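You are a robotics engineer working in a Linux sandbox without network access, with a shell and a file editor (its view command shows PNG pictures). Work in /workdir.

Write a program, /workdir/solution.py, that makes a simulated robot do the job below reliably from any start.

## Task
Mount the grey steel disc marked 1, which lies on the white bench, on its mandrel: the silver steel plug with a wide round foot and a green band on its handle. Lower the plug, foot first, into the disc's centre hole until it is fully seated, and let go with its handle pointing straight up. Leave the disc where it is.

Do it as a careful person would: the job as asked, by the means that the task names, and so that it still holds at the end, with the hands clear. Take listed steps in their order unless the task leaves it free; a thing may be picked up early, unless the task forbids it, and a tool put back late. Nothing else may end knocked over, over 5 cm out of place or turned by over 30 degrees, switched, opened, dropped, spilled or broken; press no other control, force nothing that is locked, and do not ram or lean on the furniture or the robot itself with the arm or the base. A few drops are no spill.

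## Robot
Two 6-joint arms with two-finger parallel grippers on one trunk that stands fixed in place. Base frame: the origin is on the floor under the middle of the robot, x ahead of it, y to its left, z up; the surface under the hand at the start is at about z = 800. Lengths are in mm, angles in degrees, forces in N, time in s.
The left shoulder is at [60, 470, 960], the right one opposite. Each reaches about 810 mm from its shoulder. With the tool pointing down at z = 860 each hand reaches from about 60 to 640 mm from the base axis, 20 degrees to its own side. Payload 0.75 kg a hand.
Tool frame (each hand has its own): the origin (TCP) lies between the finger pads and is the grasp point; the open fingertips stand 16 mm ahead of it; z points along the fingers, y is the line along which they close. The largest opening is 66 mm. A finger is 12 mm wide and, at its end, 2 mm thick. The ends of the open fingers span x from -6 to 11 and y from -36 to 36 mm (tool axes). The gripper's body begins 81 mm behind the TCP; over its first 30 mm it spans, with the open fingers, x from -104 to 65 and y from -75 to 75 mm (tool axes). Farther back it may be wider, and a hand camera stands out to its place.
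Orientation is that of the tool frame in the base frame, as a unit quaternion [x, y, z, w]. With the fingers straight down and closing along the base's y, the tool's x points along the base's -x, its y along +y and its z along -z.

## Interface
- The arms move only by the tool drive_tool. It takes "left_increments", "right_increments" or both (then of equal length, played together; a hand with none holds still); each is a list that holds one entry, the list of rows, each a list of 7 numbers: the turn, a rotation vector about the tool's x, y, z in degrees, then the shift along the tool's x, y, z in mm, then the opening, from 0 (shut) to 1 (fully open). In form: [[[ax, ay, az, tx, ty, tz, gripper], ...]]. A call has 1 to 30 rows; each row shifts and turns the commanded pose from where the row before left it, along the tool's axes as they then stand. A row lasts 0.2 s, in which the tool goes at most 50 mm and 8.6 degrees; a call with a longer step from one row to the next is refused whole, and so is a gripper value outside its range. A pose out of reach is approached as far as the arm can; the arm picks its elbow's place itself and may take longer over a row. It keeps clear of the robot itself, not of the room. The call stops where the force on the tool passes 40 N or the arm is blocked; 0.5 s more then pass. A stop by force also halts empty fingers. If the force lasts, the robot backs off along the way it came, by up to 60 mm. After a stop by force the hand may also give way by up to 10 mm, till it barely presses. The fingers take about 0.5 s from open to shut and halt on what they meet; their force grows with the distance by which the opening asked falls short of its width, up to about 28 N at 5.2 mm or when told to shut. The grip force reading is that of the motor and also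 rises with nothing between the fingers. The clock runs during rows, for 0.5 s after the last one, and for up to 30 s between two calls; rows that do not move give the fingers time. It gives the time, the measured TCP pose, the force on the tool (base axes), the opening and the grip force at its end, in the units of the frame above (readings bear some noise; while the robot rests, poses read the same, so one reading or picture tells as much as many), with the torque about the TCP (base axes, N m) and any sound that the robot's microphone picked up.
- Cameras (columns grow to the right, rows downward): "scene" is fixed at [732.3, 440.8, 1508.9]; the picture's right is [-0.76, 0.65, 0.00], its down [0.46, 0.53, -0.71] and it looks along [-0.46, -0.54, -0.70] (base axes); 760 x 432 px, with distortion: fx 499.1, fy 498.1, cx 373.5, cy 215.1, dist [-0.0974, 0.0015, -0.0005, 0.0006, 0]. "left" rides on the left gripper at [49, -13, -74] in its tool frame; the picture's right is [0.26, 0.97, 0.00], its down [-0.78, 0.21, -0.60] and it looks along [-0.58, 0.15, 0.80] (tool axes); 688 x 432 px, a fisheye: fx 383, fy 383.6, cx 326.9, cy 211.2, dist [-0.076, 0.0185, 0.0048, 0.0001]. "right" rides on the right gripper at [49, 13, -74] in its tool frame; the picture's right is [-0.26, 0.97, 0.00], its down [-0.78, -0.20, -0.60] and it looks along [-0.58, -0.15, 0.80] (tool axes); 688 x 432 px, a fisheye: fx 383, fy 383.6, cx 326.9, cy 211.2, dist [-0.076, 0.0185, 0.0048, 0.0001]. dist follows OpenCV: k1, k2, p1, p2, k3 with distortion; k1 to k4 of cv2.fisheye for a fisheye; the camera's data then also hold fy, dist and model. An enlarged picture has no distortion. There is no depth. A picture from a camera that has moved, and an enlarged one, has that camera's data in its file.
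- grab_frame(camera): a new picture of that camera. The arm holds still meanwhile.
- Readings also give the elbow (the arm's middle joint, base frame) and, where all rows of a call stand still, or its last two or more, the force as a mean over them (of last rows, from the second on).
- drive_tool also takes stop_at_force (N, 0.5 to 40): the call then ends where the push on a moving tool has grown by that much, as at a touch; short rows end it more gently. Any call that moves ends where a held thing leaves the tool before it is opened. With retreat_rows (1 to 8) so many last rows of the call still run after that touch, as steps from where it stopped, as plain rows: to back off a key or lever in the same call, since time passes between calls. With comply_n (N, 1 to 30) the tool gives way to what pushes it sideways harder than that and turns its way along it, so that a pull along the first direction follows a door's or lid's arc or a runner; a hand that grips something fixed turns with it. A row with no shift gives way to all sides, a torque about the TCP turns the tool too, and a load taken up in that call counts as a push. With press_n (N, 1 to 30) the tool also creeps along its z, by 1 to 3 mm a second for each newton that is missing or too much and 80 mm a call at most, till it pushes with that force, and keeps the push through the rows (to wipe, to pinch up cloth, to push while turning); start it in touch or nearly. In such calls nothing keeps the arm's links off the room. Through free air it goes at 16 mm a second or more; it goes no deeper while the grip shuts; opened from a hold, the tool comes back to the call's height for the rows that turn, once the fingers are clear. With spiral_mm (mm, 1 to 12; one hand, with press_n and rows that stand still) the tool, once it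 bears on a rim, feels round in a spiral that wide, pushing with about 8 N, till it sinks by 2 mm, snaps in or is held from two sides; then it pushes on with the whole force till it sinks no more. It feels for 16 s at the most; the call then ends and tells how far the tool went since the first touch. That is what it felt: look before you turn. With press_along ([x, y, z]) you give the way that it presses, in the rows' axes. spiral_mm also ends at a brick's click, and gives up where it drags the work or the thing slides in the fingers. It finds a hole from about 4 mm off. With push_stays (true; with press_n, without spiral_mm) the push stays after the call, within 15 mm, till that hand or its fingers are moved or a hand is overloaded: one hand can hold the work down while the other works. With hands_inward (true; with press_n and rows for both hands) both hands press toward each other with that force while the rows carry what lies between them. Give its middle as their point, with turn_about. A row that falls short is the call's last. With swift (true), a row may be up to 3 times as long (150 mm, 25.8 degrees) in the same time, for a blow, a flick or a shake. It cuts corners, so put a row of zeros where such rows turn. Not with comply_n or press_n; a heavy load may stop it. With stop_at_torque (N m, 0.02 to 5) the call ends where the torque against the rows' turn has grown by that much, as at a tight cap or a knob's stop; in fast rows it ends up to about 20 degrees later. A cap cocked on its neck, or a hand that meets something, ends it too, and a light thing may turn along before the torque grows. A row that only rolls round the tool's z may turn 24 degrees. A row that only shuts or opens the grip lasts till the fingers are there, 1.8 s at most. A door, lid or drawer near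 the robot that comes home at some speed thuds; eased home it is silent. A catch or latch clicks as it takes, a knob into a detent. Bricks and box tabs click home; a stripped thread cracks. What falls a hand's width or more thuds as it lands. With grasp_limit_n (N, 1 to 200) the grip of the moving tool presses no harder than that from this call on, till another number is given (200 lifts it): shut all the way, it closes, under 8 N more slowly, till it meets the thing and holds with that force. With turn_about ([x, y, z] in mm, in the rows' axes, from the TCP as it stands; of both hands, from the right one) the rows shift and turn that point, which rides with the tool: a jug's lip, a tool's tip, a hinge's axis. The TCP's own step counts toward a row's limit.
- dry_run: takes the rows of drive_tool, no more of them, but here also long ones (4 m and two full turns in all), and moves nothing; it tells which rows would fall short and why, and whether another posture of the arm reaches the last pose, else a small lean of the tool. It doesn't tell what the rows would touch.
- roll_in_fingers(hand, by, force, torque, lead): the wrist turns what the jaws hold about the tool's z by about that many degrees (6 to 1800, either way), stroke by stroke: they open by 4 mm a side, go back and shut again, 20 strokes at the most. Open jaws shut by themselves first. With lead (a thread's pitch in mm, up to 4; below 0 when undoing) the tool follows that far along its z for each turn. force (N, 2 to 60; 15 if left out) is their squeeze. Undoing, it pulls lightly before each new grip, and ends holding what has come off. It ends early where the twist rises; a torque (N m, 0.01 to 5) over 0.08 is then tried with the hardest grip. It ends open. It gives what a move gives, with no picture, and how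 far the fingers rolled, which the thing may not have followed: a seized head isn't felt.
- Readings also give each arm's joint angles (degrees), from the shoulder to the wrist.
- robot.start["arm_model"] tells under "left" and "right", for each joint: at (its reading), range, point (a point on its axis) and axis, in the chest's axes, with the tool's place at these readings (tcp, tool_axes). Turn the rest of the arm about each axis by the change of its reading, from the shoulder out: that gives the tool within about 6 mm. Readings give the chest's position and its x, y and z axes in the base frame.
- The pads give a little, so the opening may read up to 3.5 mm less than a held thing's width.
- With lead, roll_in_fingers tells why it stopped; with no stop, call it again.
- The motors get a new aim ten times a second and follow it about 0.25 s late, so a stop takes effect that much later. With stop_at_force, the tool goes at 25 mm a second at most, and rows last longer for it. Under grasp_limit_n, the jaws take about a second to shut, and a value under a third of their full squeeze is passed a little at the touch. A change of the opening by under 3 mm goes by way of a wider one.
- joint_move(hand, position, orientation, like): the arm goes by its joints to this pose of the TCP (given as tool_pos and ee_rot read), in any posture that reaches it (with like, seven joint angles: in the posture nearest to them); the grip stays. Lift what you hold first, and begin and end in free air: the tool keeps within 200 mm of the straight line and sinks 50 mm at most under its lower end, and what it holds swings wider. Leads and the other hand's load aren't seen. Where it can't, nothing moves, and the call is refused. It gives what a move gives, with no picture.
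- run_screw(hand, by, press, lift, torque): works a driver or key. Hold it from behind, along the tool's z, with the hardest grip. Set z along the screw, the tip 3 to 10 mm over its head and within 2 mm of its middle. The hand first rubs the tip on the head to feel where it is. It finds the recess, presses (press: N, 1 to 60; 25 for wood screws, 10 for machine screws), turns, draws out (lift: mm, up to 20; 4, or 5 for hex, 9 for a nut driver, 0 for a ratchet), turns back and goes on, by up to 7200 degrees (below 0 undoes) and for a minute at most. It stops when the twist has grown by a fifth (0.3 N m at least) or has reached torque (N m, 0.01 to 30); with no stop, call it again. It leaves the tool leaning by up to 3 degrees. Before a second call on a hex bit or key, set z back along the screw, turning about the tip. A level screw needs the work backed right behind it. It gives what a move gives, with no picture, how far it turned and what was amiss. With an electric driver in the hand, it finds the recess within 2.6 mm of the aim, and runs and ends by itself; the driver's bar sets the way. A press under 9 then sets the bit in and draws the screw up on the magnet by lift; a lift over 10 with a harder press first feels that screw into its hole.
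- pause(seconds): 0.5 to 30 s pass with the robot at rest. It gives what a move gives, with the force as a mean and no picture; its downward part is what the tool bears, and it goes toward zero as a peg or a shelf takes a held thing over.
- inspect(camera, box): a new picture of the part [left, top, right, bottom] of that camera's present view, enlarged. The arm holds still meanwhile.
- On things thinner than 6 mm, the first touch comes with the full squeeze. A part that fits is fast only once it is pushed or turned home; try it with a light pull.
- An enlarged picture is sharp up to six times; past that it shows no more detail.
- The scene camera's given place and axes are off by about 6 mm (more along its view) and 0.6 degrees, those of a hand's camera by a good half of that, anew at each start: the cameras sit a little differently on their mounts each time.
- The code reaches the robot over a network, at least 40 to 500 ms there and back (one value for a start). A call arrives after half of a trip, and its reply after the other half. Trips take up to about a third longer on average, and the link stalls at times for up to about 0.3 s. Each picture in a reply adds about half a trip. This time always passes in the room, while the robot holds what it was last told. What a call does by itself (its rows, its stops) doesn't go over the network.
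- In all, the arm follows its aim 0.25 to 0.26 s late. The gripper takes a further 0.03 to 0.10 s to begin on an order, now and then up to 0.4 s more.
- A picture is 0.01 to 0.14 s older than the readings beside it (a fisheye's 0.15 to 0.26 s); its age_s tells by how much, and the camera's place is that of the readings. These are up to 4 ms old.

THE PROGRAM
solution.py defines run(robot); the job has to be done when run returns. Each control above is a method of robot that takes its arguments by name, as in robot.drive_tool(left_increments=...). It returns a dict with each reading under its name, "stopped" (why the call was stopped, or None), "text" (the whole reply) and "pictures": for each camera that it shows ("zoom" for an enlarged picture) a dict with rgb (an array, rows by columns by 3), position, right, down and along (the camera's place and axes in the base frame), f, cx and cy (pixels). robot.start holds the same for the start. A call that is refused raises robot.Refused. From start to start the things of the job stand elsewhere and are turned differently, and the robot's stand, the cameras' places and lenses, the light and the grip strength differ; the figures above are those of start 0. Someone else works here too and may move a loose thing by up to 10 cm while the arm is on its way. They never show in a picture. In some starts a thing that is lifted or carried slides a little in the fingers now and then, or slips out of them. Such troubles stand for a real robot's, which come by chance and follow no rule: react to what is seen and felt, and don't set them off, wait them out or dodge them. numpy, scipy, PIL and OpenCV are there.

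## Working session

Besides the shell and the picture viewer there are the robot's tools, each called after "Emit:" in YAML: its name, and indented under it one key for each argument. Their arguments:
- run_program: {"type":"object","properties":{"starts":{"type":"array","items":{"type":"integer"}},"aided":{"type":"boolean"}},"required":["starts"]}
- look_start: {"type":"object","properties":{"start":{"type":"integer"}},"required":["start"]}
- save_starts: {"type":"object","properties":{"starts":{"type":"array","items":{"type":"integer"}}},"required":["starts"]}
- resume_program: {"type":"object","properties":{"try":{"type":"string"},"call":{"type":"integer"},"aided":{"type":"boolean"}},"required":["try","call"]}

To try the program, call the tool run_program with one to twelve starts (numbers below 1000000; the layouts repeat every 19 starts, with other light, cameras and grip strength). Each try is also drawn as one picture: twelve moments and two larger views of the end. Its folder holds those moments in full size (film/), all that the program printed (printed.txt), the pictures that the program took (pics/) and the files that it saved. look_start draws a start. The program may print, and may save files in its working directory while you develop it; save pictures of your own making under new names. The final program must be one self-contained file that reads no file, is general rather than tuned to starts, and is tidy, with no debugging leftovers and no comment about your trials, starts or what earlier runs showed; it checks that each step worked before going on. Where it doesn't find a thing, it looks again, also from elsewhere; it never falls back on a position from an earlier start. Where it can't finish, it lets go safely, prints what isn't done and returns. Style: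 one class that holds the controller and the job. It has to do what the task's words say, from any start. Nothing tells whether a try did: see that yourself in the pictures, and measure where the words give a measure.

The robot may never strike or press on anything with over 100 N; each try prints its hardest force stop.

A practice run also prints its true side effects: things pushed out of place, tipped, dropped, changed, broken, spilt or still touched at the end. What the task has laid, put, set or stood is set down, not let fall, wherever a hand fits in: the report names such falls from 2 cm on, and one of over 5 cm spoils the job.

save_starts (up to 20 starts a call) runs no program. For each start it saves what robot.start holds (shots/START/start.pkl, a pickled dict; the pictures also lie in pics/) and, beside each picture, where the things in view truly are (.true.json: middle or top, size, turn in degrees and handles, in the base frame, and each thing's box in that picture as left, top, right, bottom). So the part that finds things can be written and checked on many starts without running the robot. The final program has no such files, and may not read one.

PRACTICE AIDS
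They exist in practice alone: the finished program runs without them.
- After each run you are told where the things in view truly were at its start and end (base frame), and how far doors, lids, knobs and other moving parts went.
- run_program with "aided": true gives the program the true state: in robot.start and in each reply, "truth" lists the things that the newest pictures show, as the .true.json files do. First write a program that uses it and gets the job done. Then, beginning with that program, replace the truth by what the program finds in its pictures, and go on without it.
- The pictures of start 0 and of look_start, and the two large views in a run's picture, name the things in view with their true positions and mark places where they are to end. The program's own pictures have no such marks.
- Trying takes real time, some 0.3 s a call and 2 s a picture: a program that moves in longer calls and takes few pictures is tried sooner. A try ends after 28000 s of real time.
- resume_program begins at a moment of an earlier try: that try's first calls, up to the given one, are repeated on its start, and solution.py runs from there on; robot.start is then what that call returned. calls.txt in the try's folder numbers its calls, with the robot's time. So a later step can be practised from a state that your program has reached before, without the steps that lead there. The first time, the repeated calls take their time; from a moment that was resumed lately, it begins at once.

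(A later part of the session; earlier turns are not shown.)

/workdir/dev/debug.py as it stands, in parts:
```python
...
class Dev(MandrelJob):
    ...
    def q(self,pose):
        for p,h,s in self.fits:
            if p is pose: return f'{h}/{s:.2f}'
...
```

```bash
cd /workdir; cat dev/job.py; cat dev/debug.py; cat dev/exp1.py; cat dev/an.py; cat dev/vt.py; cat dev/tail.py
```

```text
    def shows_mark(self, view, disc):
        """How well the best match on the disc's face agrees with the figure 1, from 0 to 1."""
        face, usable = self.polar(view, disc, np.arange(90, 60, -0.4), 1180)
        face, usable = (np.hstack([part, part[:, :60]]) for part in (face.mean(2), usable))
        figure = np.zeros((56, 48), np.float32)
        for stroke in (((25, 11), (25, 44)), ((24, 11), (13, 18)), ((12, 44), (36, 44))):
            cv2.line(figure, *stroke, 1.0, 5)
        match = cv2.matchTemplate(face, cv2.GaussianBlur(figure, (0, 0), 1.8), cv2.TM_CCOEFF_NORMED)
        whole = cv2.matchTemplate(np.float32(usable), np.ones_like(figure), cv2.TM_CCORR) > figure.size - 1
        return float(np.max(np.nan_to_num(match) * whole))

    def is_grey(self, view, disc):
        face, usable = self.polar(view, disc, np.arange(45.0, 80, 5), 90)
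        colour = np.median(face[usable], axis=0) if usable.any() else np.array([1.0, 0, 0])
        return colour.min() > 0.72 * colour.max()

    # ---------------------------------------------------------------- looking

    def view_of(self, camera, picture):
        position = np.array(picture["position"])
        axes = np.column_stack([picture["right"], picture["down"], picture["along"]])
        if camera == "scene":
            return self.make_view(picture, position, axes)
        (read, read_axes), (tcp, tool) = self.read_pose(camera), self.pose(camera)
        half = self.now[camera + "_width"] / 2
        finger = np.array([[x, half + y, z] for xs, ys, z in (((-8, 13), (-1, 5), 18), ((-22, 24), (-1, 44), -38))
                           for x in xs for y in ys])
        fingers = [tcp + (finger * [1, side, 1]) @ tool.T for side in (-1, 1)]
        return self.make_view(picture, tcp + tool @ read_axes.T @ (position - read),
                              tool @ read_axes.T @ axes, fingers)

    def look(self, camera):
        return self.view_of(camera, self.call("grab_frame", camera=camera)["pictures"][camera])

    def enlarge(self, camera, box):
        height, width = self.robot.start["pictures"][camera]["rgb"].shape[:2]
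        left, top = (int(np.clip(value, 0, most - 40)) for value, most in zip(box[:2], (width, height)))
        box = [left, top, int(np.clip(box[2], left + 40, width)), int(np.clip(box[3], top + 40, height))]
        return self.view_of(camera, self.call("inspect", camera=camera, box=box)["pictures"]["zoom"])

    def enlarge_around(self, camera, view, point, radius):
        middle = self.project(view, point)
        half = radius * view["f"] / np.linalg.norm(point - view["position"])
        return self.enlarge(camera, [*(middle - half), *(middle + half)])

    def level(self, hand, pose, height):
        """Corrects the hand's readings by a thing seen at this pose that stands upright at that height."""
        position, axes = self.pose(hand)
        swing = self.swing(pose[1], self.UP)
        base = position + swing @ (pose[0] - position)
        self.twist[hand] = self.twist[hand] @ axes.T @ swing @ axes
        self.rise[hand] += height - base[2]
        return np.array([base[0], base[1], height]), self.UP

    def in_work_area(self, point):
        return (all(low <= value <= high for value, (low, high) in zip(point, self.WORK_AREA))
                and -50 < point[2] - self.BENCH_Z < 170)

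    def plug_in(self, view, near=None, above=0.0):
        """The plug's pose in a view, or None. An axis near the given one is tried first."""
        patches = self.green_patches(view)
        trials = [(self.cone(self.UP if near is None else near, 11, 1.2), 1.0), (self.cone(self.UP, 112, 3.5), 2.5)]
        best = None
        for axes, blur in trials:
            for rays in patches[:4]:
                pose, hits, share = self.plug_at_patch(view, rays, axes, blur, above)
                if hits >= 60 and share >= 0.5 and self.in_work_area(pose[0]):
                    if best is None or hits * share > best[1] * best[2]:
                        best = pose, hits, share
            if best is not None and best[2] >= 0.7:
                break
        return best and best[0]

    def discs_in(self, view, xs, ys, spread, plug=None):
        """The poses of the grey discs in a view whose middles lie within these bounds."""
        def outline(base, axis, eye):
            return self.disc_outline(base, axis, eye, plug)

        fits = [self.fit(view, outline, (place, self.UP), 9, spread) for place in self.rings(view, xs, ys, self.BENCH_Z)]
        fits.sort(key=lambda found: -found[1] * found[2])
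        return [pose for pose, hits, share in fits if hits >= 45 and share >= 0.55 and self.is_grey(view, pose)]

    def search_views(self):
        """Pictures of the bench from one place after another."""
        yield "scene", self.look("scene")
        for hand in self.HANDS:
            if self.pose(hand)[0][2] > self.TRAVEL_Z - 30:
                yield hand, self.look(hand)
        for x, y, z in ((300, 60, 1080), (290, 250, 1080), (400, 130, 1020), (210, 130, 1050), (340, 420, 1080)):
            for hand in self.HANDS:
                place = np.array([x, y * np.sign(self.arms[hand]["shoulder"][1]), z])
                self.travel(hand, place, np.diag([-1.0, 1.0, -1.0]))
                yield hand, self.look(hand)
        for hand in self.HANDS:
            self.park(hand)
        yield "scene", self.look("scene")

    def find_disc(self):
        """Looks for the grey disc that is marked 1."""
        for camera, view in self.search_views():
            spread = (20, 8, 0.7) if camera == "scene" else (20, 20, 4)
            for disc in self.discs_in(view, *self.WORK_AREA, spread):
                if self.tilt_for(self.nearer_hand(disc[0]), disc[0]) is None:
                    continue
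                close = self.enlarge_around(camera, view, disc[0], 1.15 * self.DISC_RADIUS)
                disc = self.fit(close, self.disc_outline, disc, 6, spread)[0]
                if self.shows_mark(close, disc) > 0.72:
                    if camera != "scene":
                        disc = self.level(camera, disc, self.BENCH_Z)
                    self.disc = np.array([*disc[0][:2], self.BENCH_Z])
                    self.bench_view = view
                    return
        raise RuntimeError("the disc marked 1 is not to be seen")

    def find_plug(self):
        """Looks for the plug, however it stands or lies."""
        for camera, view in self.search_views():
            plug = self.plug_in(view) if camera != "scene" else None
            for rays in self.green_patches(view):
                sight = self.unit(rays.mean(0))
                place = view["position"] + sight * (self.BENCH_Z + 60 - view["position"][2]) / min(sight[2], -0.01)
                if plug is None and self.in_work_area(place):
                    plug = self.plug_in(self.enlarge_around(camera, view, place, 125))
            if plug is not None:
                self.plug = plug
                return
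        raise RuntimeError("the plug is not to be seen")

    def stands(self, plug):
        return self.angle(plug[1], self.UP) < 12

    def see_standing(self, hand):
        """The standing plug's base by the hand's camera, which also levels the hand's readings."""
        self.plug = self.plug_in(self.look(hand))
        if self.plug is None:
            raise RuntimeError("the plug is not where it was")
        if not self.stands(self.plug):
            raise RuntimeError("the plug does not stand")
        if np.linalg.norm((self.plug[0] - self.disc)[:2]) > self.DISC_RADIUS + 20:
            self.plug = self.level(hand, self.plug, self.BENCH_Z)
        return self.plug

    def held_plug(self):
        """The pose of the plug in the fingers, from how it was last seen to sit in them."""
        position, axes = self.pose(self.holder)
        return position + axes @ self.hold[0], axes @ self.hold[1]

    def holds_plug(self, hand):
        return self.opening[hand] == 0 and 17 < self.now[hand + "_width"] < 30

    def see_held(self, above=0.0):
        """Measures how the plug sits in the fingers and returns the picture."""
        hand = self.holder
        if not self.holds_plug(hand):
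            raise RuntimeError("the plug has left the fingers")
        view = self.enlarge(hand, [90, 0, 570, 330])
        plug = self.plug_in(view, self.held_plug()[1], above)
        position, axes = self.pose(hand)
        if plug is None or np.linalg.norm(np.cross(position - plug[0], plug[1])) > 25:
            raise RuntimeError("the plug is not to be seen in the fingers")
        self.hold = (plug[0] - position) @ axes, plug[1] @ axes
        return view

    def see_disc(self, hand, view, plug):
        """The disc's pose in a hand's picture, which also levels the hand's readings."""
        bounds = [(value - 130, value + 130) for value in self.disc[:2]]
        discs = self.discs_in(view, *bounds, (20, 8, 2), plug)
        if not discs:
            return None
        self.disc = self.level(hand, discs[0], self.BENCH_Z)[0]
        return discs[0]

    # ---------------------------------------------------------------- the job

    def pick(self, hand, tilt):
        """Grips the standing plug by its handle and lifts it."""
        height = 62 + 0.8 * max(0, tilt - 35)
        base = self.plug[0]
        axes = self.leaning(hand, base, tilt)
        place = base - (75 + 1.2 * tilt) * self.bearing(hand, base)
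        self.travel(hand, np.array([*place[:2], self.TRAVEL_Z]), axes)
        for back in (80, 0, 0, 0):
            before = base
            base, axis = self.see_standing(hand)
            if np.linalg.norm((base - before)[:2]) > 45:
                raise RuntimeError("the plug stands elsewhere")
            axes = self.swing(self.UP, axis) @ self.leaning(hand, base, tilt)
            place = base + height * axis - back * axes[:, 2]
            position, tool = self.pose(hand)
            if np.all(np.abs((place - position) @ tool) < [2.5, 2.5, 4]) and self.angle(tool[:, 1], axes[:, 1]) < 3:
                break
            self.move(hand, place, axes, 120 if back else 70)
        self.grip(hand, 0.0)
        if not self.holds_plug(hand):
            raise RuntimeError("the fingers missed the handle")
        position, axes = self.pose(hand)
        self.holder, self.hold, self.plug = hand, ((base - position) @ axes, axis @ axes), None
        self.settle(hand, position + 25 * axis, axes, 50, 5)

    def bring(self, base, speed, touching=False, within=None):
        """Moves the held plug, upright, to have its base there; returns how far off it came to rest."""
        hand = self.holder
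        (position, axes), plug = self.pose(hand), self.held_plug()
        turn = self.swing(plug[1], self.UP)
        if np.linalg.norm((base - plug[0])[:2]) > 20:
            turn = self.swing(self.bearing(hand, plug[0]), self.bearing(hand, base)) @ turn
        goal = base + turn @ (position - plug[0]), turn @ axes
        if within:
            self.settle(hand, *goal, speed, within)
        else:
            self.move(hand, *goal, speed, touching)
        return self.held_plug()[0] - base

    def carry(self, place):
        """Carries the plug to above a place, no higher than it takes to clear the disc."""
        self.see_held()
        start = self.held_plug()[0]
        path = start + np.linspace(0, 1, 30)[:, None] * (place - start)
        crosses = np.linalg.norm((path - self.disc)[:, :2], axis=1).min() < self.DISC_RADIUS + self.FOOT[2] + 25
        height = self.BENCH_Z + 25 + crosses * self.DISC_HEIGHT
        if start[2] < height - 6:
            self.bring(np.array([*start[:2], height]), 50, within=6)
        self.bring(np.array([*place[:2], height]), 80)

    def let_go(self):
        hand, self.plug = self.holder, self.held_plug()
        self.grip(hand, 1.0)
        self.holder = None
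        self.withdraw(hand)

    def set_down(self):
        """Lowers the plug until what is under it bears it, and lets go."""
        base = self.held_plug()[0]
        for height in self.BENCH_Z - np.array([14, 24, 34]):
            if self.bring(np.array([*base[:2], height]), 25, touching=True)[2] > 9:
                return self.let_go()
        self.bring(base, 50)
        raise RuntimeError("nothing bears the plug here")

    def handover_place(self, hand, start):
        """A free place on the bench where this hand can stand the plug for the hand that seats it."""
        seater, view = self.nearer_hand(self.disc), self.bench_view
        gx, gy = np.meshgrid(*(np.arange(low, high, 5.0) for low, high in self.WORK_AREA))
        bench = np.dstack([gx, gy, np.full_like(gx, self.BENCH_Z)])
        pixels = self.project(view, bench)
        grey = self.sample(view["image"], pixels).mean(2) * self.sample(view["usable"], pixels)
        from_disc = np.hypot(gx - self.disc[0], gy - self.disc[1])
        white = np.percentile(grey[np.abs(from_disc - self.DISC_RADIUS - 40) < 15], 70)
        free = (grey > 0.7 * white) & (from_disc > self.DISC_RADIUS + 10)
        free = cv2.morphologyEx(np.uint8(free), cv2.MORPH_CLOSE, np.ones((3, 3))) | (np.hypot(gx - start[0], gy - start[1]) < 40)
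        room = 5 * cv2.distanceTransform(np.uint8(free), cv2.DIST_L2, 5)
        reach = {arm: np.linalg.norm((bench - self.arms[arm]["shoulder"])[..., :2], axis=2) for arm in self.HANDS}
        cost = (np.maximum(reach[seater], 560) + 0.6 * np.maximum(reach[hand], 600)
                + 0.05 * np.hypot(gx - start[0], gy - start[1]) + 4 * np.maximum(70 - room, 0))
        return bench[np.unravel_index(cost.argmin(), cost.shape)]

    def centre_over_hole(self):
        """Brings the foot square over the hole, a little above it."""
        hand = self.holder
        for _ in range(8):
            view = self.see_held(above=5)
            if self.see_disc(hand, view, self.held_plug()) is None:
                raise RuntimeError("the disc is not under the plug")
            base, axis = self.held_plug()
            off, gap = np.linalg.norm((base - self.disc)[:2]), base[2] - self.disc[2] - self.DISC_HEIGHT
            if off < 1.2 and gap < 12 and self.angle(axis, self.UP) < 0.8:
                return
            self.bring(self.disc + (self.DISC_HEIGHT + (7 if off < 30 else 22)) * self.UP, 40, within=1.5)

    def seat(self):
        """Lowers the held plug into the hole and lets go once it is at the bottom."""
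        self.carry(self.disc)
        for _ in range(4):
            self.centre_over_hole()
            self.bring(self.disc + 4 * self.UP, 20, touching=True)
            if self.held_plug()[0][2] < self.disc[2] + self.DISC_HEIGHT - 5:
                self.bring(self.disc - 16 * self.UP, 20, touching=True)
            self.see_disc(self.holder, self.see_held(above=23), self.held_plug())
            base = self.held_plug()[0]
            if base[2] < self.disc[2] + 2.5:
                return self.let_go()
            self.bring(np.array([*base[:2], self.disc[2] + self.DISC_HEIGHT + 8]), 30, touching=True)
        raise RuntimeError("the plug does not go into the hole")

    def is_seated(self):
        """Looks, with the hand clear, whether the plug stands upright at the bottom of the hole."""
        hand = self.nearer_hand(self.disc)
        place = self.disc - 150 * self.bearing(hand, self.disc)
        self.travel(hand, np.array([*place[:2], self.TRAVEL_Z - 20]), self.leaning(hand, self.disc, 15))
        view = self.look(hand)
        view = self.enlarge_around(hand, view, self.disc + 40 * self.UP, 120)
        self.plug = plug = self.plug_in(view, above=20)
        disc = plug and self.see_disc(hand, view, plug)
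        if disc is None:
            raise RuntimeError("the plug and the disc are not to be seen together")
        depth = (plug[0] - disc[0]) @ disc[1]
        off = np.linalg.norm(np.cross(plug[0] - disc[0], disc[1]))
        print(f"The foot is {depth:.1f} mm above the bottom, {off:.1f} mm off centre "
              f"and leans by {self.angle(plug[1], disc[1]):.1f} degrees.")
        return depth < 2.5 and off < 4 and self.angle(plug[1], disc[1]) < 3

    def step(self):
        """Does the next thing that the state of the work calls for; True once the job is done."""
        if self.holder and not self.holds_plug(self.holder):
            self.holder = None
        for hand in self.HANDS:
            if hand != self.holder and self.opening[hand] < 1:
                self.grip(hand, 1.0)
                self.withdraw(hand)
        if self.disc is None:
            self.find_disc()
        seater = self.nearer_hand(self.disc)
        seating_tilt = self.tilt_for(seater, self.disc)
        if self.holder is None:
            if self.plug is None:
                self.find_plug()
            if np.linalg.norm((self.plug[0] - self.disc)[:2]) < 30 and self.is_seated():
                return True
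            if not self.stands(self.plug):
                self.plug = None
                raise RuntimeError("the plug lies")
            tilt = self.tilt_for(seater, self.plug[0])
            if tilt is not None and tilt <= max(seating_tilt, self.MOST_SEATING_TILT):
                self.pick(seater, max(tilt, seating_tilt))
            else:
                hand = self.nearer_hand(self.plug[0])
                tilts = [self.tilt_for(hand, place) for place in (self.plug[0], self.handover_place(hand, self.plug[0]))]
                if None in tilts:
                    raise RuntimeError("the plug is out of reach")
                self.pick(hand, max(tilts))
        tilt = self.angle(-self.pose(self.holder)[1][:, 2], self.held_plug()[1])
        if self.holder == seater and tilt < max(seating_tilt, self.MOST_SEATING_TILT) + 4:
            self.seat()
        else:
            self.carry(self.handover_place(self.holder, self.held_plug()[0]))
            self.see_held()
            self.set_down()
        return False

    def run(self):
        for _ in range(12):
            try:
                if self.step():
                    for hand in self.HANDS:
                        self.park(hand)
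                    print("Done: the plug is seated in the disc marked 1.")
                    return
            except RuntimeError as trouble:
                print(f"Trouble: {trouble}.")
        print("Not done: the plug is not seated in the disc.")


import pickle, time
np.set_printoptions(precision=1, suppress=True, linewidth=200)
class Dev(MandrelJob):
    log=[]; moves=[]; n=0; t=0; truth={}; ncall=0
    def call(self, control, **k):
        prev={a:b for a,b in self.now.items() if a.startswith(self.HANDS)}
        r=super().call(control, **k); self.ncall+=1
        self.t=r.get('t') or self.t
        self.log.append((control,k,r,prev))
        if 'truth' in r: self.truth={t['name']:t for t in r['truth']}
        if 'short' in r.get('text','') : print('   TEXT',r['text'].splitlines()[-1])
        return r
    def tr(self):
        return ' '.join(f"{n[:4]}={self.truth[n]['centre']}/{self.truth[n]['tilt']}" for n in ('bore plug','steel disc') if n in self.truth)
    def move(self,hand,position,axes,speed=180.0,touching=False):
        q0=self.read_joints(hand); p0=self.pose(hand)[0]
        e=super().move(hand,position,axes,speed,touching)
        q1=self.read_joints(hand); qc=self.inverse(hand,*self.command[hand],q1)
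        er=Rotation.from_matrix(self.pose(hand)[1]@axes.T).as_rotvec(degrees=True)
        print(f' c{self.ncall} t={self.t} mv {hand[0]} {position} d={np.linalg.norm(position-p0):.0f} err {e} {er} lead {qc-q1} q3,5={q1[2]:.0f},{q1[4]:.0f} F{self.now[hand+"_ft_force"]} w{self.now[hand+"_width"]}', 'T' if touching else '')
        return e
    def learn_lead(self,hand,first,goal,ways,runs):
        q1=self.read_joints(hand); qc=self.inverse(hand,*self.command[hand],q1)
        self.moves.append(dict(hand=hand,first=first,goal=goal,ways=ways,runs=runs,q=q1,qc=qc,held=hand==self.holder,lever=np.degrees(self.forward(hand,q1)[2][2])/1000))
        super().learn_lead(hand,first,goal,ways,runs)
    def dots(self,view,out,col):
        im=view.setdefault('dbg',view['rgb'][...,::-1].copy())
        if 'id' not in view:
            self.n+=1; view['id']=f'v{self.n:02d}_c{self.ncall}.jpg'
            im[cv2.morphologyEx(view['usable'],cv2.MORPH_GRADIENT,np.ones((2,2)))>0]=(255,128,0)
        if out is not None:
            u,n,s=self.trace(view,*out)
            for x in u[s]: cv2.circle(im,tuple(np.round(x*8).astype(int)),7,col,-1,cv2.LINE_AA,3)
        cv2.imwrite(view['id'],im); return view['id']
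    def fit(self,*a,**k):
        r=super().fit(*a,**k); self.fits.append(r); return r
    fits=[]
    def q(self,pose):
        for p,h,s in self.fits:
            if p is pose: return f'{h}/{s:.2f}'
    def plug_in(self,view,*a,**k):
        self.fits=[]; t=time.process_time(); p=super().plug_in(view,*a,**k)
        name=self.dots(view,p and self.plug_outline(*p,view['position']),(0,0,255))
        print('   plug',name,p and (p[0],np.degrees(p[1][:2]),self.q(p)),self.tr(),f'cpu {time.process_time()-t:.1f}', '' if p else sorted([(h,round(s,2)) for _,h,s in self.fits])[-2:]); return p
    def discs_in(self,view,xs,ys,spread,plug=None):
        self.fits=[]; ds=super().discs_in(view,xs,ys,spread,plug)
        name=self.dots(view,None,0)
        for d in ds: self.dots(view,self.disc_outline(*d,view['position'],plug),(0,255,255))
        print('   disc',name,[(d[0],np.degrees(d[1][:2]),self.q(d)) for d in ds],'' if ds else [(h,round(s,2)) for _,h,s in self.fits])
        if ds and plug: print('      REL',plug[0]-ds[0][0]-((plug[0]-ds[0][0])@ds[0][1])*(ds[0][1]-self.UP),np.degrees(plug[1]-ds[0][1])[:2])
        return ds
    def shows_mark(self,v,d):
        m=super().shows_mark(v,d); print('   mark',round(m,2)); return m
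    def see_held(self,*a,**k):
        v=super().see_held(*a,**k); print('      hold',self.hold[0],np.degrees(self.hold[1][:2])); return v
    def pick(self,hand,tilt,*a):
        print('PICK',hand,tilt,self.plug); return super().pick(hand,tilt,*a)
    def grip(self,hand,o,*a,**k):
        super().grip(hand,o,*a,**k); print(f' c{self.ncall} grip',hand,o,self.now[hand+'_width'],self.now[hand+'_finger_force'],self.pose(hand)[0],'twist',Rotation.from_matrix(self.twist[hand]).as_rotvec(degrees=True),round(self.rise[hand],1))
def run(robot):
    job=Dev(robot)
    try: job.run()
    finally: pickle.dump((robot.start,job.log,job.moves),open('log.pkl','wb'))
class Exp(Dev):
    def tau(self,hand):
        q=self.read_joints(hand); tcp,tool,Jm=self.forward(hand,q); Jm=np.degrees(Jm)
        w=Jm[:3]+np.cross(Jm[3:].T/self.arms[hand]['hand length'],-self.arms[hand]['hand length']*tool[:,2]).T
        return -(w.T@self.now[hand+'_ft_force'])[:3]/1000
    def settle(self,hand,*a,**k):
        qc=self.inverse(hand,*self.command[hand],self.read_joints(hand))
        for j,d,n in ((2,-.5,3),(1,-.6,12),(1,.6,8),(1,-.6,10)):
            for i in range(n):
                qc=qc+np.eye(6)[j]*d
                try: self.drive(hand,[self.forward(hand,qc)[:2]])
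                except RuntimeError as e: print(e); raise SystemExit
                q=self.read_joints(hand)
                with np.printoptions(precision=2): print('X',self.t,q[[1,2,4]],'lead',(qc-q)[[1,2,4]],'tau',self.tau(hand),self.now[hand+'_ft_force'],self.pose(hand)[0][2].round(1))
        raise SystemExit
def run(robot):
    job=Exp(robot)
    try: job.run()
    except SystemExit: pass
import pickle,sys,types
exec(open('/workdir/dev/head.py').read()+open('/workdir/dev/motion.py').read()+open('/workdir/dev/vision.py').read()+open('/workdir/dev/job.py').read())
np.set_printoptions(precision=2,suppress=True,linewidth=220)
def replay(path):
    d=pickle.load(open(path+'/log.pkl','rb')); st,log=d[:2]
    M=MandrelJob(types.SimpleNamespace(start=st)); cmd=dict(M.command); out=[]
    for i,(n,k,r,prev) in enumerate(log):
        if 'left_tool_pos' not in r: continue
        M.now.update({a:b for a,b in r.items() if a.startswith(M.HANDS)})
        for h in M.HANDS:
            if n=='drive_tool' and h+'_increments' in k:
                p,R=cmd[h]
                for row in k[h+'_increments'][0]:
                    p=p+R@row[3:6]; R=R@M.rotation(row[:3])
                cmd[h]=(p,R)
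                if r['stopped']: cmd[h]=M.read_pose(h)
            elif not (n=='pause' and h=='left'): continue
            q=M.read_joints(h); qc=M.inverse(h,*cmd[h],q); Jm=np.degrees(M.forward(h,q)[2]); Jm[:3]/=1000; Jm[3:]/=M.arms[h]['hand length']
            tau=-Jm.T@np.r_[r[h+'_ft_force'],r[h+'_wrist_torque']]
            out.append(dict(i=i+1,h=h,q=q,lead=qc-q,tau=tau,stop=bool(r['stopped']),w=r[h+'_width'],F=np.array(r[h+'_ft_force']),lever=Jm[2],t=r['t']))
    return out
if __name__=='__main__':
    for o in replay(sys.argv[1]): print(o['i'],o['h'][0],'S' if o['stop'] else ' ',round(o['w']),o['q'][[1,2,4]].round(1),'lead',o['lead'],'tau',o['tau'],round(np.linalg.norm(o['F'])))
import pickle,json,time,sys,glob
exec(open('/workdir/dev/head.py').read()+open('/workdir/dev/vision.py').read())
np.set_printoptions(precision=1,suppress=True,linewidth=200)
M=MandrelJob.__new__(MandrelJob)
def mk(p): return M.make_view(p,np.array(p['position']),np.column_stack([p['right'],p['down'],p['along']]))
def draw(im,view,out,col=(0,0,255)):
    u,n,s=M.trace(view,*out)
    for x in u[s]: cv2.circle(im,tuple(np.round(x*8).astype(int)),6,col,-1,cv2.LINE_AA,3)


def run(robot):
    MandrelJob(robot).run()
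```

```bash
cd /workdir; cat runs/005_start2/printed.txt | cut -c1-220; echo; cat runs/005_start6/printed.txt | cut -c1-220; ls runs/005_start6
```

```text
   disc v01_c1.jpg [(array([ 857.4, -239.9,  812.8]), array([0.4, 0.1]), '259/0.93'), (array([546.7, 244.7, 797.9]), array([-0.5, -0. ]), '211/0.81')] 
   mark 0.97
   plug v02_c4.jpg (array([376.7,   7. , 797.6]), array([ 0.2, -0.1]), '167/0.89') bore=[387.0, 9.0, 857.0]/0 stee=[558.0, 245.0, 809.0]/0 cpu 0.1 
PICK left 15 (array([376.7,   7. , 797.6]), array([ 0., -0.,  1.]))
 c5 t=5.0 mv r [ 300.1 -389.9 1070. ] d=330 err [-1.9 -3.4  3.5] [ 1.1 -1.1 -0.1] lead [ 1.  -0.6  0.1 -1.   0.   0.8] q3,5=109,91 F[9.9, 4.9, 6.0] w66.0 
 c6 t=8.5 mv l [324.2  83.7 980. ] d=125 err [-0.1 -1.2 -1.6] [ 0.1  0.2 -0. ] lead [ 0.2  0.3  0.9  0.2 -0.6 -0.2] q3,5=90,62 F[2.1, -1.6, 6.2] w66.0 
   plug v03_c7.jpg (array([396.5,  21.4, 788.9]), array([-0.7, -2.6]), '164/0.90') bore=[387.0, 9.0, 857.0]/0 stee=[558.0, 245.0, 809.0]/0 cpu 0.1 
 c8 t=11.3 mv l [382.2  29.6 939.3] d=92 err [0.3 2.3 1.6] [ 0.2 -0.   0.2] lead [-0.1  0.6 -0.7 -0.2  0.1  0.2] q3,5=71,65 F[-13.1, 18.5, -4.1] w66.0 
   plug v04_c9.jpg (array([395. ,  13.5, 800.8]), array([0., 0.]), '150/0.90') bore=[387.0, 9.0, 857.0]/0 stee=[558.0, 245.0, 809.0]/0 cpu 0.1 
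 c10 t=14.5 mv l [395.   13.5 862. ] d=81 err [ 3.1 -1.7 -0.5] [-0.3 -0.3 -0.2] lead [ 0.1  0.2 -0.  -0.2 -0.5  0.5] q3,5=69,57 F[-10.1, 13.4, 2.2] w66.0 
   plug v05_c11.jpg (array([393.7,  13.7, 800.2]), array([-0. ,  0.2]), '153/0.93') bore=[387.0, 9.0, 857.0]/0 stee=[558.0, 245.0, 809.0]/0 cpu 0.1 
 c12 t=16.3 mv l [393.7  14.  862. ] d=5 err [-0.6 -0.7 -0.1] [-0.2  0.2  0.4] lead [ 0.1 -2.3  0.8  0.1 -0.5  0.2] q3,5=71,56 F[10.2, -13.8, -5.8] w66.0 
   plug v06_c13.jpg (array([394. ,  14.1, 799.6]), array([ 0., -0.]), '158/0.93') bore=[387.0, 9.0, 857.0]/0 stee=[558.0, 245.0, 809.0]/0 cpu 0.1 
 c14 grip left 0.0 23.9 22.3 [391.5  12.4 863.2] twist [ 1.8 -1.6 -0.5] 8.3
X 19.9 [39.57 70.77 56.26] lead [-2.08  0.12 -0.44] tau [-0.   -2.32  1.21] [9.3, -13.2, -1.7] 863.2
X 20.8 [39.59 70.73 56.18] lead [-2.09 -0.34 -0.36] tau [-0.25 -2.14 -1.14] [-0.3, -0.4, -4.1] 863.3
X 21.7 [39.66 69.92 56.76] lead [-2.16 -0.04 -0.94] tau [-0.37 -4.63 -4.72] [-9.0, 11.5, -11.5] 866.8
X 22.6 [39.56 70.04 56.36] lead [-2.66 -0.16 -0.54] tau [-0.31 -6.6  -2.23] [4.7, -7.7, -11.1] 867.4
X 23.5 [39.57 70.   56.2 ] lead [-3.27 -0.11 -0.38] tau [ 0.34 -8.06 -1.67] [10.9, -14.3, -12.3] 867.7
X 24.5 [39.28 70.03 56.47] lead [-3.58 -0.15 -0.65] tau [ 0.12 -8.04 -1.84] [9.9, -13.6, -12.4] 870.2
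X 25.4 [38.89 70.05 56.17] lead [-3.8  -0.16 -0.35] tau [  0.11 -10.41  -0.7 ] [19.2, -26.8, -13.8] 874.2
X 26.3 [38.85 70.09 56.43] lead [-4.35 -0.2  -0.61] tau [  0.14 -10.8   -3.97] [7.6, -10.3, -18.4] 874.2
X 27.2 [38.79 70.14 56.32] lead [-4.9  -0.25 -0.5 ] tau [ -0.65 -12.29  -2.28] [15.9, -24.7, -18.1] 874.5
X 28.1 [38.88 69.86 56.72] lead [-5.59  0.03 -0.9 ] tau [  0.02 -13.5   -4.15] [12.4, -17.5, -21.9] 874.9
stopped in row 1 (left hand): the force on the tool passed its limit at 40 N (the readings are from after the stop); the commanded pose is now the measured one

   disc v01_c1.jpg [(array([396.2, 192.6, 797.7]), array([ 0.5, -0.6]), '258/0.92')] 
   mark 0.98
   plug v02_c4.jpg (array([585. ,   1.6, 794.4]), array([ 0.3, -0.8]), '161/0.86') bore=[581.0, 5.0, 857.0]/0 stee=[394.0, 197.0, 809.0]/0 cpu 0.1 
PICK left 50 (array([585. ,   1.6, 794.4]), array([ 0., -0.,  1.]))
 c5 t=4.0 mv r [ 300.1 -390.  1070.1] d=294 err [-6.8 -1.4  4.7] [ 1.2 -0.4 -0. ] lead [ 0.5 -0.2  0.  -0.7 -0.   0.3] q3,5=109,92 F[11.6, 5.2, 5.5] w65.7 
 c6 t=7.6 mv l [484.2  91.5 980. ] d=249 err [-0.1 -0.6 -2.6] [0.1 0.2 0. ] lead [-0.3  0.3  0.7  0.5 -0.5 -0.5] q3,5=98,16 F[1.2, -2.7, 6.3] w66.4 
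   plug v03_c7.jpg (array([583.1,  11.6, 776.6]), array([-2.6, -2.2]), '68/0.92') bore=[581.0, 5.0, 857.0]/0 stee=[394.0, 197.0, 809.0]/0 cpu 0.2 
 c8 t=10.5 mv l [528.4  44.9 925.4] d=100 err [ 0.6 -2.6  2.3] [-0.2 -0.1 -0.2] lead [ 0.   0.2  0.1 -0.8 -0.7  0.7] q3,5=85,11 F[-9.9, 13.5, 3.4] w66.4 
   plug v04_c9.jpg (array([576. ,  11.7, 805.3]), array([ 3.4, -3.3]), '102/0.84') bore=[581.0, 5.0, 857.0]/0 stee=[864.0, -239.0, 828.0]/0 cpu 0.2 
 c10 t=13.4 mv l [583.1   4.8 874. ] d=79 err [-0.8  3.1 -2.9] [0.4 0.6 0. ] lead [-0.1  0.4 -0.4 -0.3  0.   0.3] q3,5=58,26 F[-21.2, 19.1, 1.3] w66.4 
   plug v05_c11.jpg (array([580. ,   6.8, 800.2]), array([-0.2,  0.5]), '113/0.87') bore=[581.0, 5.0, 857.0]/0 stee=[864.0, -239.0, 828.0]/0 cpu 0.1 
 c12 grip left 0.0 23.5 32.2 [582.4   7.9 871.1] twist [ 2.  -3.7 -2.6] 14.2
X 16.5 [52.19 56.94 26.23] lead [ 0.15 -0.32 -0.67] tau [-0.06  1.94 -2.41] [-21.4, 19.3, 1.5] 871.1
X 17.3 [52.53 56.37 26.37] lead [-0.19 -0.24 -0.81] tau [-0.17  1.51 -2.82] [-23.0, 20.5, 0.6] 871.0
X 18.1 [52.88 55.7  26.54] lead [-0.54 -0.07 -0.98] tau [ 0.01  0.12 -3.7 ] [-24.2, 22.0, -2.0] 871.2
X 18.9 [53.01 55.35 26.91] lead [-1.27  0.27 -1.35] tau [ 0.33 -0.97 -4.42] [-25.1, 23.6, -4.1] 871.3
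X 19.7 [53.02 55.44 26.28] lead [-1.88  0.19 -0.72] tau [-0.03 -2.57 -0.48] [5.3, -4.9, -4.1] 872.1
X 20.5 [53.01 55.45 26.34] lead [-2.47  0.17 -0.78] tau [ 0.38 -5.06 -3.18] [-3.5, 4.1, -9.4] 872.0
X 21.2 [53.04 55.33 26.71] lead [-3.1   0.3  -1.15] tau [ 0.72 -5.54 -1.32] [10.6, -7.9, -9.0] 871.7
X 22.1 [53.   55.45 26.44] lead [-3.66  0.18 -0.88] tau [-0.37 -7.52 -3.09] [4.3, -4.8, -13.0] 871.9
X 22.8 [53.   55.37 26.55] lead [-4.26  0.26 -0.99] tau [ 0.08 -9.26 -2.81] [12.4, -11.1, -15.4] 872.2
X 23.6 [52.99 55.33 26.75] lead [-4.85  0.3  -1.19] tau [ -0.28 -10.55  -3.99] [8.6, -8.5, -18.0] 872.2
X 24.4 [52.92 55.46 26.53] lead [-5.38  0.17 -0.98] tau [  0.16 -11.72  -3.75] [14.5, -12.8, -19.6] 872.5
X 25.2 [52.96 55.14 26.95] lead [-6.02  0.49 -1.39] tau [  0.02 -12.43  -2.84] [22.7, -20.6, -20.0] 873.5
stopped in row 1 (left hand): the force on the tool passed its limit at 40 N (the readings are from after the stop); the commanded pose is now the measured one
calls.txt
film
film.png
pics
printed.txt
solution.py
v01_c1.jpg
v02_c4.jpg
v03_c7.jpg
v04_c9.jpg
v05_c11.jpg
```

```bash
cd /workdir; cat runs/004_start2/printed.txt | cut -c1-230 | head -90; python3 - <<'E'
import pickle,numpy as np
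s=pickle.load(open('shots/0/start.pkl','rb'))
print(s['arm_model']['left'])
import json,glob
for i in range(19):
    t=json.load(open(sorted(glob.glob(f'shots/{i}/pics/*scene*.true.json'))[0]))
    t=t['things'] if isinstance(t,dict) and 'things' in t else t
    d={x['name']:x for x in t}
    p=np.array(d['bore plug']['centre']) if 'bore plug' in d else None; q=np.array(d['steel disc']['centre'])
    L=np.array([60,470]);R=np.array([60,-470])
    print(i,p,q,'plugL %.0f plugR %.0f discL %.0f  plug-disc %.0f'%(np.linalg.norm(p[:2]-L),np.linalg.norm(p[:2]-R),np.linalg.norm(q[:2]-L),np.linalg.norm(p[:2]-q[:2])))
E
```

```text
   disc v01_c1.jpg [(array([ 857.4, -239.9,  812.8]), array([0.4, 0.1]), '259/0.93'), (array([546.7, 244.7, 797.9]), array([-0.5, -0. ]), '211/0.81')] 
   mark 0.97
   plug v02_c4.jpg (array([376.7,   7. , 797.6]), array([ 0.2, -0.1]), '167/0.89') bore=[387.0, 9.0, 857.0]/0 stee=[558.0, 245.0, 809.0]/0 cpu 0.1 
PICK left 15 (array([376.7,   7. , 797.6]), array([ 0., -0.,  1.]))
 c5 t=5.0 mv r [ 300.1 -389.9 1070. ] d=330 err [-1.8 -3.4  3.2] [ 1.  -1.  -0.2] lead [ 0.9 -0.7  0.1 -0.9 -0.   0.6] q3,5=109,91 F[9.5, 4.8, 5.1] w66.0 
 c6 t=8.5 mv l [324.2  83.7 980. ] d=125 err [-0.5 -1.1 -1.2] [0.  0.1 0.1] lead [ 0.1  0.5  0.6  0.3 -0.3 -0.5] q3,5=90,62 F[2.5, -2.4, 6.6] w66.0 
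   plug v03_c7.jpg (array([397.2,  21.4, 789.2]), array([-0.6, -2.6]), '165/0.90') bore=[387.0, 9.0, 857.0]/0 stee=[558.0, 245.0, 809.0]/0 cpu 0.1 
 c8 t=11.4 mv l [383.1  29.7 939.3] d=93 err [0.8 2.9 0.5] [ 0.4  0.2 -0.1] lead [-0.   0.6 -0.6 -0.3  0.   0.5] q3,5=70,66 F[-12.7, 16.5, -2.7] w66.0 
   plug v04_c9.jpg (array([395. ,  13.4, 800.3]), array([-0.,  0.]), '147/0.88') bore=[387.0, 9.0, 857.0]/0 stee=[558.0, 245.0, 809.0]/0 cpu 0.1 
 c10 t=14.6 mv l [394.9  13.5 862. ] d=81 err [ 2.7  0.  -0.4] [-0.  -0.3  0.3] lead [ 0.2  0.4 -0.3 -0.  -0.4  0.2] q3,5=70,57 F[-11.5, 17.2, 1.5] w66.0 
   plug v05_c11.jpg (array([394.1,  13.9, 800.6]), array([-0.1,  0.2]), '156/0.93') bore=[387.0, 9.0, 857.0]/0 stee=[558.0, 245.0, 809.0]/0 cpu 0.1 
 c12 t=16.4 mv l [393.9  14.1 862. ] d=4 err [-1.2 -2.2  0.5] [-0.2  0.1 -0.6] lead [ 0.1 -2.2  0.9 -0.1 -0.5  0.1] q3,5=70,56 F[12.5, -18.7, -4.2] w66.0 
   plug v06_c13.jpg (array([393.9,  13.9, 799.4]), array([ 0.1, -0. ]), '153/0.91') bore=[387.0, 9.0, 857.0]/0 stee=[558.0, 245.0, 809.0]/0 cpu 0.1 
 c14 grip left 0.0 23.7 22.0 [391.6  11.9 863.8] twist [ 1.8 -1.6 -0.5] 8.3
 c15 t=21.1 mv l [391.6  11.9 888.8] d=25 err [ -1.2   1.8 -13.9] [ 1.4  0.9 -0. ] lead [-0.  -5.2 -0.3  0.1 -0.2 -0.1] q3,5=69,60 F[10.3, -13.1, -21.0] w23.7 
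Trouble: stopped in row 3 (left hand): the force on the tool passed its limit at 40 N (the readings are from after the stop); the commanded pose is now the measured one.
   plug v07_c17.jpg (array([393.6,  17.7, 812.1]), array([ 0.6, -0.9]), '115/0.93') bore=[387.0, 12.0, 869.0]/1 stee=[558.0, 245.0, 809.0]/0 cpu 0.1 
      hold [17.3  5.3 61.3] [-15.   -0.2]
Trouble: stopped in row 4 (left hand): the force on the tool passed its limit at 40 N (the readings are from after the stop); the commanded pose is now the measured one.
   plug v08_c19.jpg (array([392.7,  19.2, 811.6]), array([ 0.9, -1.3]), '114/0.93') bore=[386.0, 13.0, 869.0]/2 stee=[558.0, 245.0, 809.0]/0 cpu 0.1 
      hold [16.8  5.9 61.3] [-15.1  -0.3]
Trouble: stopped in row 4 (left hand): the force on the tool passed its limit at 40 N (the readings are from after the stop); the commanded pose is now the measured one.
   plug v09_c21.jpg (array([388.9,  24.4, 805. ]), array([ 1.4, -2. ]), '122/0.95') bore=[383.0, 17.0, 862.0]/3 stee=[558.0, 245.0, 809.0]/0 cpu 0.1 
      hold [18.9  5.6 63.3] [-15.3  -0.3]
Trouble: stopped in row 4 (left hand): the force on the tool passed its limit at 40 N (the readings are from after the stop); the commanded pose is now the measured one.
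   plug v10_c23.jpg (array([385.7,  29.6, 801.9]), array([ 1.4, -2.1]), '113/0.93') bore=[380.0, 22.0, 859.0]/3 stee=[558.0, 245.0, 809.0]/0 cpu 0.1 
      hold [16.2  5.3 61.2] [-14.5  -0.2]
Trouble: stopped in row 4 (left hand): the force on the tool passed its limit at 40 N (the readings are from after the stop); the commanded pose is now the measured one.
   plug v11_c25.jpg (array([383.1,  33.4, 802.7]), array([ 1.2, -1.7]), '115/0.94') bore=[377.0, 26.0, 859.0]/2 stee=[558.0, 245.0, 809.0]/0 cpu 0.1 
      hold [15.8  5.3 61.5] [-13.6  -0.1]
Trouble: stopped in row 5 (left hand): the force on the tool passed its limit at 40 N (the readings are from after the stop); the commanded pose is now the measured one.
   plug v12_c27.jpg (array([381.5,  36.8, 806.7]), array([ 1.2, -1.9]), '117/0.96') bore=[376.0, 29.0, 863.0]/2 stee=[558.0, 245.0, 809.0]/0 cpu 0.1 
      hold [15.9  5.6 61.2] [-13.6  -0.1]
Trouble: stopped in row 4 (left hand): the force on the tool passed its limit at 40 N (the readings are from after the stop); the commanded pose is now the measured one.
   plug v13_c29.jpg (array([377.2,  42.1, 803.4]), array([ 1.7, -2.4]), '114/0.92') bore=[372.0, 34.0, 860.0]/3 stee=[558.0, 245.0, 809.0]/0 cpu 0.1 
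      hold [16.3  5.7 61.7] [-13.7  -0.2]
 c30 t=37.4 mv l [373.4  38.1 906.8] d=40 err [-0.2  0.1 15. ] [-1.2 -1.2  0.1] lead [-0.1 -2.7 -0.   0.4  0.1 -0.4] q3,5=77,60 F[11.6, -18.3, -10.6] w23.6 
 c31 t=38.9 mv l [373.4  38.1 906.8] d=15 err [-0.9  0.3  1.8] [-0.3 -0.1  0. ] lead [-0.1  0.4 -0.9 -0.1  0.3 -0. ] q3,5=77,60 F[-6.1, 6.7, -4.0] w23.6 
 c32 t=43.8 mv l [545.  239.5 906.8] d=265 err [-1.5 -0.8 -3.4] [ 0.1  0.7 -0.1] lead [-0.2 -0.2 -0.6 -0.5 -0.1  0.3] q3,5=76,61 F[-20.7, 10.8, -8.1] w23.6 
   plug v14_c33.jpg (array([544.1, 243.5, 840. ]), array([0.5, 0. ]), '95/0.91') bore=[542.0, 239.0, 896.0]/1 stee=[558.0, 245.0, 809.0]/0 cpu 0.1 
      hold [16.   5.  61.4] [-13.5  -0.1]
   disc v14_c33.jpg [(array([561.9, 249.2, 801.5]), array([-0.2, -0.7]), '80/1.00')] 
      REL [-17.7  -5.2  38.5] [0.7 0.8]
 c34 t=46.6 mv l [560.5 243.  888.4] d=22 err [ 0.7 -0.8  0.2] [-0.8 -0.3  0.1] lead [ 0.  -0.  -1.  -1.1 -0.   0.2] q3,5=73,60 F[-21.1, 8.4, -5.7] w23.6 
   plug v15_c35.jpg (array([563.1, 246.1, 824.9]), array([-0.3,  0.8]), '98/0.94') bore=[560.0, 242.0, 882.0]/0 stee=[558.0, 245.0, 809.0]/0 cpu 0.1 
      hold [15.6  5.1 61.7] [-13.5  -0.1]
   disc v15_c35.jpg [(array([561.1, 249.2, 800.5]), array([-0.3,  1.6]), '80/0.94')] 
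      REL [ 2.2 -3.8 24.5] [ 0.  -0.8]
 c36 t=48.4 mv l [559.  246.9 888.7] d=5 err [-1.9 -1.9 -1.1] [-0.6  0.2  0.2] lead [-0.1 -2.8 -0.4 -0.7  0.1  0.1] q3,5=75,58 F[26.8, -11.5, -8.1] w23.6 
 c37 t=49.8 mv l [559.  246.9 888.7] d=3 err [-1.   0.1 -0.7] [ 0.2  0.2 -0.1] lead [-0.1 -0.  -1.1 -0.9  0.2  0.1] q3,5=75,59 F[-22.1, 9.4, -7.5] w23.6 
   plug v16_c38.jpg (array([559.2, 251.8, 824.5]), array([ 0.1, -0.1]), '96/0.92') bore=[557.0, 247.0, 882.0]/1 stee=[558.0, 245.0, 809.0]/0 cpu 0.1 
      hold [15.6  4.9 61.4] [-13.4  -0.1]
   disc v16_c38.jpg [(array([560.6, 250.7, 799.7]), array([ 0.2, -0.7]), '57/1.00')] 
      REL [-1.4  1.5 24.8] [-0.1  0.6]
 c39 t=51.6 mv l [559.5 244.9 888.4] d=3 err [-0.2  0.1 -0.2] [-0.1  0.1  0. ] lead [ 0.2 -0.  -1.  -1.   0.2  0.3] q3,5=73,60 F[-22.7, 10.9, -7.1] w23.6 
   plug v17_c40.jpg (array([560.5, 249.8, 824.7]), array([0.1, 0.1]), '97/0.93') bore=[558.0, 245.0, 882.0]/0 stee=[558.0, 245.0, 809.0]/0 cpu 0.1 
      hold [15.7  5.  61.4] [-13.4  -0.1]
   disc v17_c40.jpg [(array([560.5, 250.2, 800.1]), array([-0.6,  0.5]), '71/0.93')] 
      REL [ 0.2 -0.7 24.6] [ 0.7 -0.5]
 c41 t=53.6 mv l [558.3 246.2 888.4] d=2 err [ 1.1 -1.  -0. ] [-0.3 -0.2 -0.1] lead [-0.1 -2.9 -0.2 -0.7  0.1  0.3] q3,5=75,58 F[24.3, -11.8, -9.2] w23.6 
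   plug v18_c42.jpg (array([560.8, 249.9, 824.9]), array([-0.1,  0.3]), '96/0.92') bore=[558.0, 246.0, 883.0]/1 stee=[558.0, 245.0, 809.0]/0 cpu 0.1 
      hold [16.   5.2 61.5] [-13.5  -0.1]
   disc v18_c42.jpg [(array([559.7, 251.1, 799.5]), array([0.2, 0.1]), '78/0.93')] 
      REL [ 1.1 -1.2 25.4] [-0.3  0.2]
 c43 t=55.5 mv l [558.7 246.2 888.5] d=1 err [-0.7  0.6  0.4] [0.  0.2 0. ] lead [-0.1 -2.8 -1.  -0.8  0.1  0.3] q3,5=75,58 F[3.8, -2.6, -16.2] w23.6 
   plug v19_c44.jpg (array([559.3, 251.8, 825.7]), array([ 0.2, -0. ]), '96/0.91') bore=[557.0, 247.0, 883.0]/1 stee=[558.0, 245.0, 809.0]/0 cpu 0.1 
      hold [15.6  5.2 61.2] [-13.5  -0.1]
   disc v19_c44.jpg [(array([560.2, 251. , 800.1]), array([-0.3, -0.1]), '66/0.90')] 
      REL [-0.7  0.8 25.6] [0.5 0.1]
 c45 t=58.8 mv l [558.2 245.9 867.2] d=22 err [ 1.9 -1.7  7.4] [-0.2 -0.7 -0.1] lead [ 0.   0.5  0.3 -0.9 -0.4  0.5] q3,5=76,55 F[1.4, -0.9, 4.7] w23.6 T
 c46 t=61.8 mv l [558.2 245.9 847.2] d=28 err [ 4.1 -2.7 24.2] [-1.  -1.9  0.2] lead [-0.1  2.3  0.3 -1.  -0.7  0.3] q3,5=77,52 F[-7.6, 2.6, 19.0] w23.6 T
   plug v20_c47.jpg None bore=[560.0, 244.0, 867.0]/3 stee=[558.0, 245.0, 809.0]/0 cpu 0.4 [(49, 0.94), (49, 0.94)]
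Trouble: the plug is not to be seen in the fingers.
   plug v21_c48.jpg (array([560.3, 249.9, 809.6]), array([ 3.6, -2. ]), '111/0.88') bore=[561.0, 244.0, 867.0]/3 stee=[558.0, 245.0, 809.0]/0 cpu 0.1 
      hold [21.4  5.3 58.2] [-19.5  -0.4]
Trouble: stopped in row 5 (left hand): the force on the tool passed its limit at 40 N (the readings are from after the stop); the commanded pose is now the measured one.
   plug v22_c50.jpg (array([559.7, 249.7, 809.6]), array([ 3.4, -1. ]), '109/0.86') bore=[560.0, 245.0, 867.0]/3 stee=[558.0, 245.0, 809.0]/0 cpu 0.1 
      hold [21.9  5.1 58. ] [-20.1   0. ]
Trouble: stopped in row 4 (left hand): the force on the tool passed its limit at 40 N (the readings are from after the stop); the commanded pose is now the measured one.
   plug v23_c52.jpg (array([559.9, 249.7, 809.7]), array([ 2.7, -1.4]), '107/0.84') bore=[560.0, 244.0, 867.0]/2 stee=[558.0, 245.0, 809.0]/0 cpu 0.1 
      hold [21.8  5.  58.1] [-19.9   0.1]
Trouble: stopped in row 4 (left hand): the force on the tool passed its limit at 40 N (the readings are from after the stop); the commanded pose is now the measured one.
   plug v24_c54.jpg (array([559.9, 249.5, 809.6]), array([ 2.2, -1.2]), '109/0.86') bore=[559.0, 244.0, 867.0]/2 stee=[558.0, 245.0, 809.0]/0 cpu 0.1 
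      hold [21.7  4.8 58. ] [-19.7   0.1]
 c55 t=71.9 mv l [558.3 244.9 904.9] d=34 err [-1.6  2.3 -0.7] [0.5 0.1 0. ] lead [-0.1 -2.6 -0.7 -0.2  0.2  0. ] q3,5=82,50 F[18.3, -9.3, -12.2] w23.6 
 c56 t=73.2 mv l [558.  246.2 904.9] d=2 err [0.1 1.  0.3] [ 0.3 -0.1 -0. ] lead [-0.1  0.2 -1.1  0.1 -0.2 -0.1] q3,5=82,50 F[-11.8, 4.3, -4.9] w23.6 
   plug v25_c57.jpg (array([561.4, 251.6, 843.2]), array([-2.2,  1. ]), '100/0.92') bore=[556.0, 249.0, 901.0]/3 stee=[558.0, 245.0, 809.0]/0 cpu 0.1 
      hold [20.3  4.9 58.6] [-17.3   0.3]
   disc v25_c57.jpg [(array([559.5, 250.3, 799.5]), array([0.3, 0.2]), '96/0.89')] 
      REL [ 1.6  1.2 43.7] [-2.5  0.8]
{'at': [60.21, 14.77, 0.0, 69.28, 0.07, 96.65, 60.04], 'range': [[-175.0, 175.0], [-104.0, 70.0], [0.0, 0.0], [2.0, 178.0], [-175.0, 175.0], [-105.0, 126.0], [-175.0, 175.0]], 'point': [[60.0, 470.0, -48.1], [60.0, 470.0, 0.0], [60.0, 470.0, 0.0], [126.6, 353.7, 274.9], [225.5, 181.0, 295.6], [274.9, 94.7, 306.0], [274.1, 95.8, 201.3]], 'axis': [[0.0, 0.0, -1.0], [0.8678, 0.4969, 0.0], [0.0, 0.0, 0.0], [0.8678, 0.4969, 0.0], [-0.4942, 0.8631, -0.1037], [0.8679, 0.4968, -0.0012], [0.0071, -0.0099, 0.9999]], 'slides': [False, False, False, False, False, False, False], 'tcp': [273.5, 96.7, 106.3], 'tool_axes': [[-1.0, 0.0021, 0.0063], [0.0022, 0.9999, 0.0099], [-0.0063, 0.0099, -0.9999]]}
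0 [528. -78. 857.] [467. 187. 809.] plugL 721 plugR 610 discL 496  plug-disc 272
1 [407.  35. 857.] [452. 293. 809.] plugL 556 plugR 613 discL 430  plug-disc 262
2 [387.   9. 857.] [558. 245. 809.] plugL 565 plugR 580 discL 546  plug-disc 291
3 [452. -60. 857.] [423. 244. 809.] plugL 659 plugR 567 discL 428  plug-disc 305
4 [ 445. -142.  857.] [521. 309. 809.] plugL 723 plugR 506 discL 488  plug-disc 457
5 [595. -98. 857.] [461.  95. 809.] plugL 780 plugR 652 discL 549  plug-disc 235
6 [581.   5. 857.] [394. 197. 809.] plugL 698 plugR 705 discL 431  plug-disc 268
7 [ 577. -106.  857.] [395. 137. 809.] plugL 774 plugR 632 discL 472  plug-disc 304
8 [411.  -5. 857.] [422. 164. 809.] plugL 591 plugR 583 discL 474  plug-disc 169
9 [501. -97. 857.] [529. 136. 809.] plugL 718 plugR 578 discL 576  plug-disc 235
10 [ 479. -217.  857.] [509.  85. 809.] plugL 805 plugR 489 discL 591  plug-disc 303
11 [ 560. -102.  857.] [497. 179. 809.] plugL 760 plugR 621 discL 525  plug-disc 288
12 [360. -47. 857.] [414. 180. 809.] plugL 598 plugR 519 discL 458  plug-disc 233
13 [420. -52. 857.] [427. 159. 809.] plugL 634 plugR 552 discL 481  plug-disc 211
14 [ 517. -186.  857.] [442. 212. 809.] plugL 799 plugR 538 discL 461  plug-disc 405
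15 [581.  50. 857.] [465. 289. 809.] plugL 669 plugR 736 discL 444  plug-disc 266
16 [ 530. -115.  857.] [523. 125. 809.] plugL 750 plugR 589 discL 577  plug-disc 240
17 [486. -51. 857.] [382. 134. 809.] plugL 673 plugR 598 discL 465  plug-disc 212
18 [543. -42. 857.] [460. 173. 809.] plugL 704 plugR 645 discL 498  plug-disc 230
```

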